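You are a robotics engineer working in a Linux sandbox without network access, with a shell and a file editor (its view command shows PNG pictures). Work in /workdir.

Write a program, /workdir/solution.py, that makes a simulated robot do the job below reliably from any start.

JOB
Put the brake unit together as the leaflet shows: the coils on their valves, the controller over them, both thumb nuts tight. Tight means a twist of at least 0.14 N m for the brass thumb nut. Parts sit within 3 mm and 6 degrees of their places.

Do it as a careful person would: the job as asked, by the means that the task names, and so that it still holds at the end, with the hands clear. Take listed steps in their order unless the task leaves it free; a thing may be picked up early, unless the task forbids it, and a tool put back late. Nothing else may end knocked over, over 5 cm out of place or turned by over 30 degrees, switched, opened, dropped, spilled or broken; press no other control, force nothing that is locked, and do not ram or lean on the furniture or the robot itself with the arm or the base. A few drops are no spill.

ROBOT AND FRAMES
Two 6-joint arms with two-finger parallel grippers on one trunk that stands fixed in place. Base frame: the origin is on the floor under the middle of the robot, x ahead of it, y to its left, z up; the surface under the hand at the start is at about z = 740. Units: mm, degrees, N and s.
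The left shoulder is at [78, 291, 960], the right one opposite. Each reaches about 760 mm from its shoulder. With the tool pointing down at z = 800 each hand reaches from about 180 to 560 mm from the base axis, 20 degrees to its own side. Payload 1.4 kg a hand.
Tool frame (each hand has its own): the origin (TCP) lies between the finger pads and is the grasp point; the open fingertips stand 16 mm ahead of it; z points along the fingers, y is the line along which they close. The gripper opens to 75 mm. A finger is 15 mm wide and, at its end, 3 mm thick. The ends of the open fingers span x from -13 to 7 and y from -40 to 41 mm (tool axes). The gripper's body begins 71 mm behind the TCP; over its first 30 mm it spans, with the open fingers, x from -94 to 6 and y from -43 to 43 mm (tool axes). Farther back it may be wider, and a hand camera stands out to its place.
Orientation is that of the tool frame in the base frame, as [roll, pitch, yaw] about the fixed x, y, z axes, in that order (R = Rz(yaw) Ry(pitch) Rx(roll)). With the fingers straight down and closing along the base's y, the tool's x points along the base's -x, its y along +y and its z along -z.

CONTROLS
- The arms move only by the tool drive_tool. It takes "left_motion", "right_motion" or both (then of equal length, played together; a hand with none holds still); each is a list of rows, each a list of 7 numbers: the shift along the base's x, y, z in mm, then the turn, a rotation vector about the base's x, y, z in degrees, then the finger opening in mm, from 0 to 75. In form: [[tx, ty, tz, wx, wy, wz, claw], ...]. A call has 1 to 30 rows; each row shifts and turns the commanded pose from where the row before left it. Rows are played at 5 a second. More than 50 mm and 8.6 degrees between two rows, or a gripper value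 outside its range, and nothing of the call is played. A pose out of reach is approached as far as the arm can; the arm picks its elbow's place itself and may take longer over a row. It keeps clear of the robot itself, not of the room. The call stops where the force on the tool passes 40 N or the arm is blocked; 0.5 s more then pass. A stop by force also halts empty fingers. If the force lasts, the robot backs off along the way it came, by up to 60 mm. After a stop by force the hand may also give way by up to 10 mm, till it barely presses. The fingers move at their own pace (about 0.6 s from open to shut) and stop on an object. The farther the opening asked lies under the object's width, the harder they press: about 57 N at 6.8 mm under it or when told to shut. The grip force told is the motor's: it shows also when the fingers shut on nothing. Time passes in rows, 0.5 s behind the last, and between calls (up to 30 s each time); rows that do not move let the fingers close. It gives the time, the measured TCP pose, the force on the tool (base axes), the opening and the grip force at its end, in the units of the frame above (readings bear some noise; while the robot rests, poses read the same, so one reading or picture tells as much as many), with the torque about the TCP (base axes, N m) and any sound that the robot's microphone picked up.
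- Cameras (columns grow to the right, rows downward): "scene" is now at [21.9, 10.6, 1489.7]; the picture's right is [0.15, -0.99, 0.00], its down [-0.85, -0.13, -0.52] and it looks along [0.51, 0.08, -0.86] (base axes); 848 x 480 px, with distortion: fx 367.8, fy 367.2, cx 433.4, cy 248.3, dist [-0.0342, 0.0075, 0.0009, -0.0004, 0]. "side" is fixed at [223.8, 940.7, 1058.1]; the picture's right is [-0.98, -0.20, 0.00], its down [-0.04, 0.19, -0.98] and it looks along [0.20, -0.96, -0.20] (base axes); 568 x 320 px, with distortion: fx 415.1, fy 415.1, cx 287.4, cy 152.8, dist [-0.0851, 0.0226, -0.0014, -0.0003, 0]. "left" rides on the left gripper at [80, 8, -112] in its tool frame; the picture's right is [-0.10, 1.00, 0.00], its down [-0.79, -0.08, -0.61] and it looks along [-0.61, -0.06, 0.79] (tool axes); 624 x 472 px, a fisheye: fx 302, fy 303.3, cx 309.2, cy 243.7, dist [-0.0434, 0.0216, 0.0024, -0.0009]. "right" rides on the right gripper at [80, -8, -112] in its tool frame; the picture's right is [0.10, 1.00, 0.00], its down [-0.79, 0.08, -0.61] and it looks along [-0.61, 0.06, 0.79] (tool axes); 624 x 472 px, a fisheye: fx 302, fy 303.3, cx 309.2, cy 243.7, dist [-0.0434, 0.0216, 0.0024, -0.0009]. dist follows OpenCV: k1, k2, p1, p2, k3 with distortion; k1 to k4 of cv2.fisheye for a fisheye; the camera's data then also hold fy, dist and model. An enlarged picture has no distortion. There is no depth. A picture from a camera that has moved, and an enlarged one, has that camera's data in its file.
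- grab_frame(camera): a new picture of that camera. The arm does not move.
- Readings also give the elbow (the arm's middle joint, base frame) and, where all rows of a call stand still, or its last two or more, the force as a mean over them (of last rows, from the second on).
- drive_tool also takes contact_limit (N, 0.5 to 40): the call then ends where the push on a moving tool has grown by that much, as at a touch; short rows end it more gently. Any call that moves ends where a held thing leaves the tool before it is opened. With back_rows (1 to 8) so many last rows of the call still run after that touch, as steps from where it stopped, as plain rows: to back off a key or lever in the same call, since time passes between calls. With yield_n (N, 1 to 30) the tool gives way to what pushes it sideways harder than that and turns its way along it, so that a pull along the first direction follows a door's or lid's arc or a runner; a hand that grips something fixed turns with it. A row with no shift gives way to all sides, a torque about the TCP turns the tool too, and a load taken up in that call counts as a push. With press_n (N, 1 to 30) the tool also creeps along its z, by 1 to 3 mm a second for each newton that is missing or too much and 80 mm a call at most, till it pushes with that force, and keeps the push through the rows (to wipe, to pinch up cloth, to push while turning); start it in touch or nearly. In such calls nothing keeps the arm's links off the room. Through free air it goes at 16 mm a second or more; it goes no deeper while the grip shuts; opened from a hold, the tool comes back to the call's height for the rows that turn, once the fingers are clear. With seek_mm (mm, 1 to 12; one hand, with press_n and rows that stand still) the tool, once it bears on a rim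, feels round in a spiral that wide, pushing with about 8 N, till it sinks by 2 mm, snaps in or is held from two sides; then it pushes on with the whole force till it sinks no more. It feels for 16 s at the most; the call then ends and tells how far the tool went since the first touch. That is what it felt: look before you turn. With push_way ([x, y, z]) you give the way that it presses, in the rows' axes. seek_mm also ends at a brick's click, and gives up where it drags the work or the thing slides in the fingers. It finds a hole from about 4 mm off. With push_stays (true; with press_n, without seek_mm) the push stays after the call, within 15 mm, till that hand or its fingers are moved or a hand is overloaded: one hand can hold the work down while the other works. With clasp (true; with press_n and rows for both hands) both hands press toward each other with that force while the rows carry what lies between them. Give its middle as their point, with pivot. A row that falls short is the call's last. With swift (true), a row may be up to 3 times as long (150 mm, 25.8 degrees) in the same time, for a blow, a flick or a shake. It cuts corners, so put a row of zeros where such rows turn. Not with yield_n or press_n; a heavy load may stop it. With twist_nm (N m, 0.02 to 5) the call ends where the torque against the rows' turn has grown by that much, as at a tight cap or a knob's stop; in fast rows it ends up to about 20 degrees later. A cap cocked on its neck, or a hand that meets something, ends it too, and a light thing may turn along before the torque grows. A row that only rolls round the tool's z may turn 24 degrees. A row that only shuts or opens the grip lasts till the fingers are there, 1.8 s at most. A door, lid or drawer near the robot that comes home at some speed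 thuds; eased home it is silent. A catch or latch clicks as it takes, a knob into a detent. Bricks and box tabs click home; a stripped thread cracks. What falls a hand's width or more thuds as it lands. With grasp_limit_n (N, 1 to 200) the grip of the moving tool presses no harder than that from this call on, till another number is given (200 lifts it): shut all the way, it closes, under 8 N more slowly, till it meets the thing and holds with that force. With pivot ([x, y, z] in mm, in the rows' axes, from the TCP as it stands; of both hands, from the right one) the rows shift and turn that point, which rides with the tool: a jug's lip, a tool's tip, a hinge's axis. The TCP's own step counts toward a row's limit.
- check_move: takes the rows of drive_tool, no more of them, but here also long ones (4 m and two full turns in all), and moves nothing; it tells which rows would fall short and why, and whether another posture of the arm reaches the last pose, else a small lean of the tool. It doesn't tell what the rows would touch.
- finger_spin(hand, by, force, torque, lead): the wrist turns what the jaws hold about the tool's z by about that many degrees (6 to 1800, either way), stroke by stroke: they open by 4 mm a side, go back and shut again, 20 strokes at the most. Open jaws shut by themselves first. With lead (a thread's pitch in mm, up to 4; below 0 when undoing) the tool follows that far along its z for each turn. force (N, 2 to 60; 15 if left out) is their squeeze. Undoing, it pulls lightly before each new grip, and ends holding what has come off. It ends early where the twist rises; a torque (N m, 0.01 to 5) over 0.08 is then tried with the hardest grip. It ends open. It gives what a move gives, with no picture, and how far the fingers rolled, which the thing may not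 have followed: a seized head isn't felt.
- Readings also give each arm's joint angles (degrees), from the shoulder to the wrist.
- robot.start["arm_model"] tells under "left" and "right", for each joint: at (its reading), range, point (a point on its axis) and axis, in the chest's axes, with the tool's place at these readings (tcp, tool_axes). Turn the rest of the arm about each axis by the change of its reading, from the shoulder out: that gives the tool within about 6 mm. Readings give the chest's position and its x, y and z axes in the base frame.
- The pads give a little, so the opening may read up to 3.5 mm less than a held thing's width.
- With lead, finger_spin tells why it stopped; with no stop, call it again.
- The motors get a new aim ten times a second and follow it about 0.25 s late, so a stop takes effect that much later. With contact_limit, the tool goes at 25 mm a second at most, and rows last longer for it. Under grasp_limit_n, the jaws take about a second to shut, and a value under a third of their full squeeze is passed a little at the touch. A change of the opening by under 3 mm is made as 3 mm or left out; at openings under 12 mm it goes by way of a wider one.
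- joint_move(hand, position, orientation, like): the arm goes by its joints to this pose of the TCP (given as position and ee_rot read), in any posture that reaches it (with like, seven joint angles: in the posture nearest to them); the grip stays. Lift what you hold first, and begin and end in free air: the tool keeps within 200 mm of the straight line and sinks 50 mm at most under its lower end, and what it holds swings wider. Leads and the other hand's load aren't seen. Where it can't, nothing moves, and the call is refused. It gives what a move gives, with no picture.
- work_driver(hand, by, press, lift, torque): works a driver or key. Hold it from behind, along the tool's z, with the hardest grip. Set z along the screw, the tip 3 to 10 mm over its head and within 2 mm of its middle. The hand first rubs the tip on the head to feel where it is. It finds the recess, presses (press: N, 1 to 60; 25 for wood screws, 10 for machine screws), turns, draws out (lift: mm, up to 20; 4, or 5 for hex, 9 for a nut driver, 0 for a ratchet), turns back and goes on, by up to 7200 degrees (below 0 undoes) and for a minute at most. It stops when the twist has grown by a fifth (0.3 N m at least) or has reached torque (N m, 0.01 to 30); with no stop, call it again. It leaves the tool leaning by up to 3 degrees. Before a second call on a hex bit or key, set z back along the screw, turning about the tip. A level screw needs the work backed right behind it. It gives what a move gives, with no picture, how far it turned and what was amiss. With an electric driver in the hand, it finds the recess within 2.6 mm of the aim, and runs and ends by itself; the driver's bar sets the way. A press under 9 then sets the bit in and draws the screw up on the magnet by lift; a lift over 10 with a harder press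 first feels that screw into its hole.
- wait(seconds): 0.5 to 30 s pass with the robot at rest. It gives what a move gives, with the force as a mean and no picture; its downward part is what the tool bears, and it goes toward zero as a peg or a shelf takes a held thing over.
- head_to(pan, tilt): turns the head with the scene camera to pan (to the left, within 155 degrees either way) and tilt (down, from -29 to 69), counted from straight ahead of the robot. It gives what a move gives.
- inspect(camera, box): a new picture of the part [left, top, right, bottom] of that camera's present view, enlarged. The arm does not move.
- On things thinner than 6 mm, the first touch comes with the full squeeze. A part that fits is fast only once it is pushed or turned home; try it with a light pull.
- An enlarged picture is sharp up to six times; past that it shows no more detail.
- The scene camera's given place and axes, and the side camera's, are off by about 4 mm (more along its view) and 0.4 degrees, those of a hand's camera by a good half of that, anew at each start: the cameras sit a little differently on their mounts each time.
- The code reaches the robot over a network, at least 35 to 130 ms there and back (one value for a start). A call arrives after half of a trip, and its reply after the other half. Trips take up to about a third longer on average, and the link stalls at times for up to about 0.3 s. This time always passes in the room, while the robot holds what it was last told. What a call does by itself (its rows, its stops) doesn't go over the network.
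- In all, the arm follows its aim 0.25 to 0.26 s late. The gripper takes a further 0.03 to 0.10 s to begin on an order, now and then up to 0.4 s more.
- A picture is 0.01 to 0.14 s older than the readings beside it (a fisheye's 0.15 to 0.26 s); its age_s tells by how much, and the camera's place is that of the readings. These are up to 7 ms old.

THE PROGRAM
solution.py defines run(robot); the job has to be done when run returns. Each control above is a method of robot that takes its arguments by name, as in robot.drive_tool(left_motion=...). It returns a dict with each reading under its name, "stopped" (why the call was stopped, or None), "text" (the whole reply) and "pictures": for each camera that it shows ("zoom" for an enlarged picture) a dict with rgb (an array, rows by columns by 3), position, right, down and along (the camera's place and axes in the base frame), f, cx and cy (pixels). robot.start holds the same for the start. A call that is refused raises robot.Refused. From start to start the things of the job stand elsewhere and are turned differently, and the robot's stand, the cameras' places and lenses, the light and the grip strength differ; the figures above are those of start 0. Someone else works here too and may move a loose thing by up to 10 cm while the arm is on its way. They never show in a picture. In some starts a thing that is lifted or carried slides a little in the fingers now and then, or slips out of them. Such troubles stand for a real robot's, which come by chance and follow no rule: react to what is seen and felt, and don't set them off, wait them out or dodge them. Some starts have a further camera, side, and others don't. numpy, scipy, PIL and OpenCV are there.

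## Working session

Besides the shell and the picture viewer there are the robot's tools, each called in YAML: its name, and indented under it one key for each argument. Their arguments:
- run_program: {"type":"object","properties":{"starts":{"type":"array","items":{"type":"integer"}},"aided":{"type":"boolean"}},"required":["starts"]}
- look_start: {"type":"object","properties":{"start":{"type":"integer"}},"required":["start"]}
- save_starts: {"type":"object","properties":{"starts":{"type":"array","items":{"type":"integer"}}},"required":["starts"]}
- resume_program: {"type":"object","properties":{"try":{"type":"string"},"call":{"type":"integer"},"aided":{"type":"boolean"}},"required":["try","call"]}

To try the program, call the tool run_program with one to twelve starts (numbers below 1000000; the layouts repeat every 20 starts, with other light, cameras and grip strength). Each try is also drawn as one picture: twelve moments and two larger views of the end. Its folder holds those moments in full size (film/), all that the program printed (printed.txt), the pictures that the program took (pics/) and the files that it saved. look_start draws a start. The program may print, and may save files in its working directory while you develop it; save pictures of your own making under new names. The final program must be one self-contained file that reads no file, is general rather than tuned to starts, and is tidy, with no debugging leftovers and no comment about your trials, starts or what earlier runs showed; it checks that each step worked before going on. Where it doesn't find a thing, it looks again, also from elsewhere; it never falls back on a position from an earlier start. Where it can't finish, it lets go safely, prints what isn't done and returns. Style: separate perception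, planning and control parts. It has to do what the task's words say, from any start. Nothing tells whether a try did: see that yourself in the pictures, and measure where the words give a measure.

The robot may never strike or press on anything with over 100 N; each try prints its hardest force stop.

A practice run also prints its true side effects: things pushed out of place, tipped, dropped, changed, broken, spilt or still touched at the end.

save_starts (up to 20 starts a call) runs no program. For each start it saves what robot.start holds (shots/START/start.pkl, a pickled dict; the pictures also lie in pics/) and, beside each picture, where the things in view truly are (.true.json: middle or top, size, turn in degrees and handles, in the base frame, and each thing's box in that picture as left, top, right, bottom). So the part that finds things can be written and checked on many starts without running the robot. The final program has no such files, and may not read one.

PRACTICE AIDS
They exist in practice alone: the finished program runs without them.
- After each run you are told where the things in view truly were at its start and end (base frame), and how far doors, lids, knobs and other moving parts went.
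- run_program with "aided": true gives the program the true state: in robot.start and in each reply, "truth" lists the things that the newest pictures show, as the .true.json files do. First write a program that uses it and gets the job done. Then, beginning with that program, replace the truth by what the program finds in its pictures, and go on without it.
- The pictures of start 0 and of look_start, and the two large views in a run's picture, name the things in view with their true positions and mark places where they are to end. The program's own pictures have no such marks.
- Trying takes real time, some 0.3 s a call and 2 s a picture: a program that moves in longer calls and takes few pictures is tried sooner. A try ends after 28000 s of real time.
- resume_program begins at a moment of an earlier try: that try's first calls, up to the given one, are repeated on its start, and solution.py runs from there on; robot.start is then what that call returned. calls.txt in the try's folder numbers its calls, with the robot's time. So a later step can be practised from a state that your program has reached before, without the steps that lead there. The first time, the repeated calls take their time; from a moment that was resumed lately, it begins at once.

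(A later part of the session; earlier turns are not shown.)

View /workdir/view/a.png

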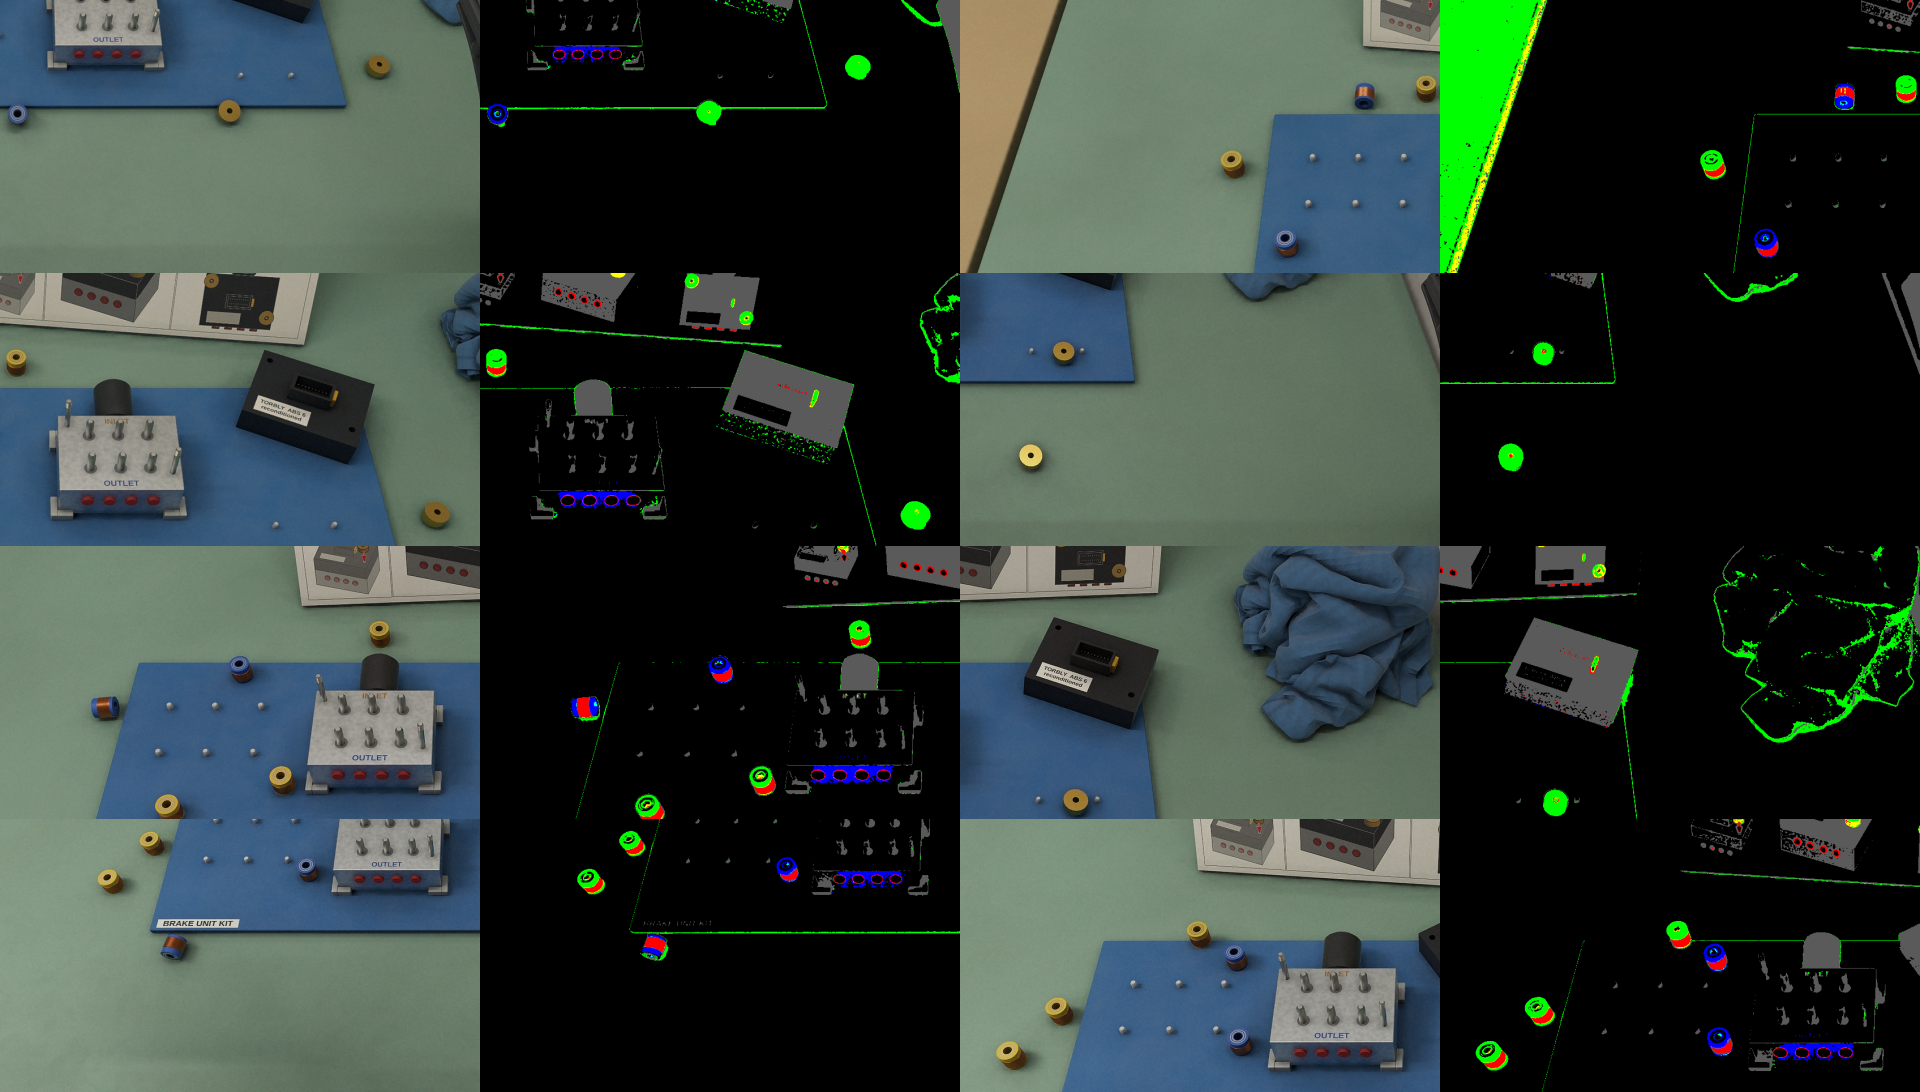

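```bash
cd /workdir && ls -la . src dev && wc -l src/*.py dev/*.py
```

```text
.:
total 92
drwxr-xr-x  9 agent agent  4096 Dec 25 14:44 .
drwxr-xr-x 22 root  root   4096 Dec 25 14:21 ..
drwxr-xr-x  2 agent agent  4096 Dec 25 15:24 dev
drwxr-xr-x  2 agent agent  4096 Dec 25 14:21 pics
drwxr-xr-x 26 agent agent  4096 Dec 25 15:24 runs
drwxr-xr-x 22 agent agent  4096 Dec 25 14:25 shots
-rw-r--r--  1 agent agent 45454 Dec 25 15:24 solution.py
drwxr-xr-x  2 agent agent  4096 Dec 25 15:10 src
drwxr-xr-x  3 agent agent  4096 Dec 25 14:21 start0
drwxr-xr-x  2 agent agent  4096 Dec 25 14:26 view

dev:
total 136
drwxr-xr-x 2 agent agent  4096 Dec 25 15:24 .
drwxr-xr-x 9 agent agent  4096 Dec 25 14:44 ..
-rw-r--r-- 1 agent agent  2362 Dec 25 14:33 ba.py
-rw-r--r-- 1 agent agent   254 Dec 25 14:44 build.py
-rw-r--r-- 1 agent agent  2532 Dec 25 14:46 calib.py
-rw-r--r-- 1 agent agent  2836 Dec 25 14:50 colours.py
-rw-r--r-- 1 agent agent   297 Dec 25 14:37 data.py
-rw-r--r-- 1 agent agent  2483 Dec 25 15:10 dbg.py
-rw-r--r-- 1 agent agent  1615 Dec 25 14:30 ex1.py
-rw-r--r-- 1 agent agent  2745 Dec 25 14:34 ex2.py
-rw-r--r-- 1 agent agent  1172 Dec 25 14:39 ex3.py
-rw-r--r-- 1 agent agent  1953 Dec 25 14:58 ex4.py
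-rw-r--r-- 1 agent agent  2212 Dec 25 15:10 ex5.py
-rw-r--r-- 1 agent agent  2256 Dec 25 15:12 ex6.py
-rw-r--r-- 1 agent agent  1824 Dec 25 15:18 ex7.py
-rw-r--r-- 1 agent agent  1310 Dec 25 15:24 ex8.py
-rw-r--r-- 1 agent agent  3197 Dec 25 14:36 exlib.py
-rw-r--r-- 1 agent agent 43861 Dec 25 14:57 fits.pkl
-rw-r--r-- 1 agent agent  1446 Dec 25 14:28 kin.py
-rw-r--r-- 1 agent agent   788 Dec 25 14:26 mont.py
-rw-r--r-- 1 agent agent  1553 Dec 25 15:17 s.py
-rw-r--r-- 1 agent agent   901 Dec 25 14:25 survey.py
-rw-r--r-- 1 agent agent  2367 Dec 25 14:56 t_hand.py
-rw-r--r-- 1 agent agent  1490 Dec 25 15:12 xl.py

src:
total 60
drwxr-xr-x 2 agent agent  4096 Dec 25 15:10 .
drwxr-xr-x 9 agent agent  4096 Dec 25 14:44 ..
-rw-r--r-- 1 agent agent  8682 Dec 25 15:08 10_geometry.py
-rw-r--r-- 1 agent agent  4283 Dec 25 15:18 20_kit.py
-rw-r--r-- 1 agent agent 15386 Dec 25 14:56 30_vision.py
-rw-r--r-- 1 agent agent  1726 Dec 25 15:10 40_cameras.py
-rw-r--r-- 1 agent agent  6231 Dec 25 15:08 50_arm.py
-rw-r--r-- 1 agent agent  3911 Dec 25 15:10 70_hand.py
  225 src/10_geometry.py
   90 src/20_kit.py
  297 src/30_vision.py
   34 src/40_cameras.py
  126 src/50_arm.py
   89 src/70_hand.py
   32 dev/ba.py
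    4 dev/build.py
   43 dev/calib.py
   45 dev/colours.py
    6 dev/data.py
   35 dev/dbg.py
   38 dev/ex1.py
   42 dev/ex2.py
   20 dev/ex3.py
   31 dev/ex4.py
   41 dev/ex5.py
   41 dev/ex6.py
   33 dev/ex7.py
   22 dev/ex8.py
   55 dev/exlib.py
   29 dev/kin.py
   13 dev/mont.py
   28 dev/s.py
   13 dev/survey.py
   36 dev/t_hand.py
   26 dev/xl.py
 1494 total
```

```bash
cd /workdir && cat src/00* src/10_geometry.py src/20_kit.py 2>/dev/null
```

```text
"""Assembles the brake unit: six coils, the controller and two thumb nuts.

The arms' readings are too coarse for this job, so every fine move is guided by
a hand camera: solid models of the parts are fitted to its pictures, and the
hand is moved by the difference between what is seen and what is wanted.

Poses are 4 x 4 matrices. Units are mm, degrees, N and N m.
"""
from dataclasses import dataclass, field
from functools import cached_property, lru_cache

import cv2
import numpy as np
from scipy.spatial import ConvexHull
from scipy.spatial.transform import Rotation

# =============================================================================
# Geometry
# =============================================================================

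X, Y, Z = np.eye(3)


def unit(vector):
    return vector / (np.linalg.norm(vector, axis=-1, keepdims=True) + 1e-12)


def angle_between(a, b):
    return float(np.degrees(np.arccos(np.clip(unit(a) @ unit(b), -1, 1))))


def heading(vector):
    return float(np.degrees(np.arctan2(vector[1], vector[0])))


def wrapped(degrees):
    return (degrees + 180) % 360 - 180


def turn(axis, degrees=1.0):
    """The rotation matrix of the rotation vector axis * degrees."""
    return cv2.Rodrigues(np.radians(np.asarray(axis, float) * degrees))[0]


def turn_vector(rotation):
    return Rotation.from_matrix(rotation).as_rotvec(degrees=True)


def turn_onto(a, b):
    """The least rotation that takes direction a to direction b."""
    axis = np.cross(unit(a), unit(b))
    if np.linalg.norm(axis) < 1e-6:
        axis = np.cross(a, X if abs(unit(a)[0]) < 0.9 else Y)
    return turn(unit(axis), angle_between(a, b))


def frame(position=(0, 0, 0), rotation=np.eye(3)):
    pose = np.eye(4)
    pose[:3, :3], pose[:3, 3] = rotation, position
    return pose


def inverse(pose):
    return frame(-pose[:3, :3].T @ pose[:3, 3], pose[:3, :3].T)


def place_of(pose):
    return pose[:3, 3].copy()


def axis_of(pose):
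    return pose[:3, 2].copy()


def distance(a, b):
    return float(np.linalg.norm(a[:3, 3] - b[:3, 3]))


def carried(pose, points):
    """Points given in the frame of the pose, in the frame that holds the pose."""
    return np.asarray(points, float) @ pose[:3, :3].T + pose[:3, 3]


def shifted(pose, shift):
    return frame(shift) @ pose


def turned(pose, rotation, pivot):
    return frame(pivot - rotation @ pivot, rotation) @ pose


def blend(a, b, share):
    """The pose that lies this share of the straight way from a to b."""
    swing = turn_vector(b[:3, :3] @ a[:3, :3].T)
    return frame(place_of(a) + share * (place_of(b) - place_of(a)), turn(swing, share) @ a[:3, :3])


def line_points(a, b, step):
    count = max(1, int(np.linalg.norm(b - a) / step))
    return a + np.outer((np.arange(count) + 0.5) / count, b - a), np.tile(unit(b - a), (count, 1))


class Hull:
    """A convex solid, given by its corners."""

    def __init__(self, corners, colour=None):
        self.corners, self.colour = np.array(corners, float), colour
        hull = ConvexHull(self.corners)
        self.planes = np.unique(hull.equations.round(6), axis=0)
        self.facets = self.corners[hull.simplices]

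    def hit(self, origin, rays):
        """How far each ray goes before it enters the solid."""
        height = self.planes[:, :3] @ origin + self.planes[:, 3]
        rate = rays @ self.planes[:, :3].T + 1e-12
        reach = -height / rate
        enter = np.where(rate < 0, reach, -np.inf).max(axis=1)
        leave = np.where(rate > 0, reach, np.inf).min(axis=1)
        return np.where((enter < leave) & (enter > 0), enter, np.inf)

    def clearance(self, points):
        return (points @ self.planes[:, :3].T + self.planes[:, 3]).max(axis=1)

    def skin(self, step):
        """Points that cover the surface."""
        patches = []
        for a, b, c in self.facets:
            count = int(np.ceil(max(map(np.linalg.norm, (b - a, c - a, c - b))) / step * 1.5))
            u, v = (g.ravel() / count for g in np.mgrid[:count + 1, :count + 1])
            patches.append((a + np.outer(u, b - a) + np.outer(v, c - a))[u + v < 1.0001])
        points = np.vstack(patches)
        _, first = np.unique(np.floor(points / step), axis=0, return_index=True)
        return np.vstack([self.corners, points[first]])


class Box(Hull):
    def __init__(self, xs, ys, zs, colour=None, sharp=True):
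        super().__init__([(x, y, z) for x in xs for y in ys for z in zs], colour)
        self.sharp = sharp

    def edges(self, eye, step):
        """Points on the edges, and the edges' directions there."""
        pairs = [(i, i | bit) for i in range(8) for bit in (1, 2, 4) if not i & bit]
        return [line_points(self.corners[i], self.corners[j], step) for i, j in pairs
                if self.sharp and np.linalg.norm(self.corners[i] - self.corners[j]) > 1]


class Round:
    """A cylinder along the z axis of the frame `at`."""

    def __init__(self, radius, zs, colour=None, at=np.eye(4), rims=(0, 1), sides=True):
        self.radius, self.zs, self.colour = radius, zs, colour
        self.at, self.back, self.rims, self.sides = at, inverse(at), rims, sides
        self.corners = carried(at, [(x, y, z) for x in (-radius, radius)
                                    for y in (-radius, radius) for z in zs])

    def hit(self, origin, rays):
        origin, rays = carried(self.back, origin), rays @ self.at[:3, :3] + 1e-12
        a = (rays[:, :2] ** 2).sum(axis=1)
        b = rays[:, :2] @ origin[:2]
        square = b * b - a * (origin[:2] @ origin[:2] - self.radius ** 2)
        root = np.sqrt(np.maximum(square, 0))
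        low, high = ((z - origin[2]) / rays[:, 2] for z in self.zs)
        enter = np.maximum((-b - root) / a, np.minimum(low, high))
        leave = np.minimum((-b + root) / a, np.maximum(low, high))
        return np.where((square > 0) & (enter < leave) & (enter > 0), enter, np.inf)

    def clearance(self, points):
        x, y, z = carried(self.back, points).T
        return np.maximum(np.hypot(x, y) - self.radius, np.maximum(self.zs[0] - z, z - self.zs[1]))

    def hull(self):
        ring = [turn(Z, angle) @ X * self.radius for angle in range(0, 360, 30)]
        return Hull(carried(self.at, [point + z * Z for point in ring for z in self.zs]))

    def edges(self, eye, step):
        """Points on the rims and on the outline as seen from the eye, and their directions."""
        angles = np.linspace(0, 2 * np.pi, max(10, int(2 * np.pi * self.radius / step)), endpoint=False)
        ring = np.column_stack([np.cos(angles), np.sin(angles), 0 * angles])
        found = [(ring * self.radius + self.zs[end] * Z, np.cross(Z, ring)) for end in self.rims]
        eye = carried(self.back, eye)
        off_axis = np.hypot(*eye[:2])
        if self.sides and off_axis > 1.5 * self.radius:
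            for sign in (-1, 1):
                spread = sign * np.degrees(np.arccos(self.radius / off_axis))
                foot = turn(Z, heading(eye) + spread) @ X * self.radius
                found.append(line_points(foot + self.zs[0] * Z, foot + self.zs[1] * Z, step))
        return [(carried(self.at, points), ways @ self.at[:3, :3].T) for points, ways in found]


def disc(radius, z, colour=None, at=np.eye(4), facing=1):
    """A flat round mark on a face at height z that looks up (facing 1) or down (-1)."""
    return Round(radius, sorted((z, z + 0.03 * facing)), colour, at, rims=(0,), sides=False)


@dataclass(eq=False)
class Body:
    """Solids at a pose."""
    solids: list
    pose: np.ndarray

    def hit(self, origin, rays):
        """For each ray, the distance to the first solid and that solid's number (-1: none)."""
        origin, rays = carried(inverse(self.pose), origin), rays @ self.pose[:3, :3]
        reaches = np.array([solid.hit(origin, rays) for solid in self.solids])
        nearest = reaches.min(axis=0)
        return nearest, np.where(np.isfinite(nearest), reaches.argmin(axis=0), -1)

    @cached_property
    def bounds(self):
        corners = carried(self.pose, np.vstack([solid.corners for solid in self.solids]))
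        return corners.min(axis=0), corners.max(axis=0)

    def clearance(self, points, horizon):
        """How far each point is from the body, up to the horizon; below zero inside it."""
        low, high = self.bounds
        near = ((points > low - horizon) & (points < high + horizon)).all(axis=1)
        result = np.full(len(points), float(horizon))
        if near.any():
            local = carried(inverse(self.pose), points[near])
            gaps = np.min([solid.clearance(local) for solid in self.solids], axis=0)
            result[near] = np.minimum(gaps, horizon)
        return result


# =============================================================================
# Shapes of the kit and of the hands
# =============================================================================

# The block's frame lies in the middle of its top face, with x toward its motor.
# As the leaflet shows, the yellow coils go on the row by the motor.
BLOCK_HEIGHT, BOARD_THICKNESS = 46.0, 8.0
VALVE_HEIGHT, STUD_HEIGHT = 25.0, 41.0
VALVES = {'yellow': [(20, y) for y in (0, -30, 30)], 'blue': [(-20, y) for y in (0, -30, 30)]}
STUDS = [(33, 52), (-25, -52)]
PEGS = [(x, y) for x in (53, -7) for y in (130, 180, 230)] + [(-64, -158), (-64, -218)]
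COIL_HEIGHT, NUT_HEIGHT, CONTROLLER_HEIGHT, CONNECTOR_HEIGHT = 22.0, 14.0, 32.0, 17.0


def stud_solids(x, y):
    at = frame((x, y, 0))
    return [Round(2.9, (0, STUD_HEIGHT - 1), None, at, rims=(0,)),
            Round(2.0, (STUD_HEIGHT - 1, STUD_HEIGHT), None, at, rims=(1,), sides=False)]


def block_solids():
    forward = turn(Y, 90)
    solids = [Box((-45.4, 45.4), (-61.5, 61.5), (-0.4, 0), 'grey'),
              Box((-45.4, 45.4), (-61.5, 61.5), (-BLOCK_HEIGHT, -0.5), sharp=False),
              Round(20.6, (48, 96), 'black', frame((0, 0, -22.5), forward), rims=(1,))]
    solids += [Round(6.45, (-49.2, -45), 'red', frame((0, y, -17), forward)) for y in (-33, -11, 11, 33)]
    for x, y in VALVES['yellow'] + VALVES['blue']:
        at = frame((x, y, 0))
        solids += [disc(6.5, 0, None, at), Round(4, (0, 22.5), None, at, rims=()),
                   Round(2.2, (22.5, VALVE_HEIGHT), None, at, rims=(1,), sides=False)]
    return solids + [solid for x, y in STUDS for solid in stud_solids(x, y)]


def board_solids():
    top = -BLOCK_HEIGHT
    solids = [Box((-99, 121), (-280, 280), (top - BOARD_THICKNESS, top), 'board')]
    solids += [Round(3.5, (top, top + 9), 'grey', frame((x, y, 0))) for x, y in PEGS]
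    for side in (-1, 1):
        solids += [Box((-53, -30), (side * 46, side * 69), (top, top + 9), 'grey'),
                   Box((33, 53), (side * 62, side * 69), (top, top + 9), 'grey')]
    return solids


def coil_solids(colour):
    """The frame lies in the middle; z points to the thick flange with the rings."""
    top = COIL_HEIGHT / 2
    rings = [disc(radius, top + 0.03 * i, material) for i, (radius, material) in enumerate(
        [(8.33, 'ring'), (7.33, colour), (6.33, 'ring'), (5.33, colour), (4.42, None)])]
    return [Round(11, (5, top), colour), Round(11, (-top, -8), colour), Round(11.15, (-8, 5), 'copper'),
            disc(5.6, -top, facing=-1)] + rings


def nut_solids():
    """The frame lies in the middle; the collar is underneath."""
    top, waist = NUT_HEIGHT / 2, -3
    return [Round(12.42, (top - 0.05, top), 'brass', rims=(1,), sides=False),
            Round(12.42, (waist + 0.05, top - 0.05), 'brass side', rims=()),
            Round(12.42, (waist, waist + 0.05), 'brass', rims=(0,), sides=False),
            Round(6.5, (-top, waist), 'brass', rims=(0,)),
            disc(3.3, top), disc(3.3, -top, facing=-1)]


def controller_solids():
    """The frame lies in the middle of the lid; once fitted, its axes are the block's."""
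    top = CONNECTOR_HEIGHT
    return [Box((-46, 46), (-62, 62), (-CONTROLLER_HEIGHT, 0), 'black'),
            Box((-12, 12), (-22, 22), (0, top), 'black'),
            Box((-9, 9), (-19, 19), (top, top + 0.05), 'black'),
            Box((-40, -23), (-7, 51), (0, 0.05), 'white'),
            Box((-7, 7), (-26, -21), (3.5, 14.5), 'latch')
            ] + [disc(3.5, 0, None, frame((x, y, 0))) for x, y in STUDS]


BLOCK, BOARD = block_solids(), board_solids()
SHAPES = {'yellow': coil_solids('yellow'), 'blue': coil_solids('blue'),
          'nut': nut_solids(), 'controller': controller_solids()}
COILS = ('yellow', 'blue')

# A finger in the tool frame, as (x, thickness, z) outward from its inner face.
FINGER_TIP = 16.0
FINGER = [[(6, 3, FINGER_TIP), (-6, 3, FINGER_TIP), (6, 8, -3), (-25, 7, -3)],
          [(6, 8, -3), (-25, 7, -3), (6, 30, -48), (-70, 20, -48)],
          [(6, 31, -48), (-95, 20, -48), (6, 31, -72), (-95, 20, -72)]]


def finger_solids(opening):
    return [Hull([(x, side * (opening / 2 + y), z) for x, thickness, z in piece for y in (0, thickness)])
            for side in (-1, 1) for piece in FINGER]
```

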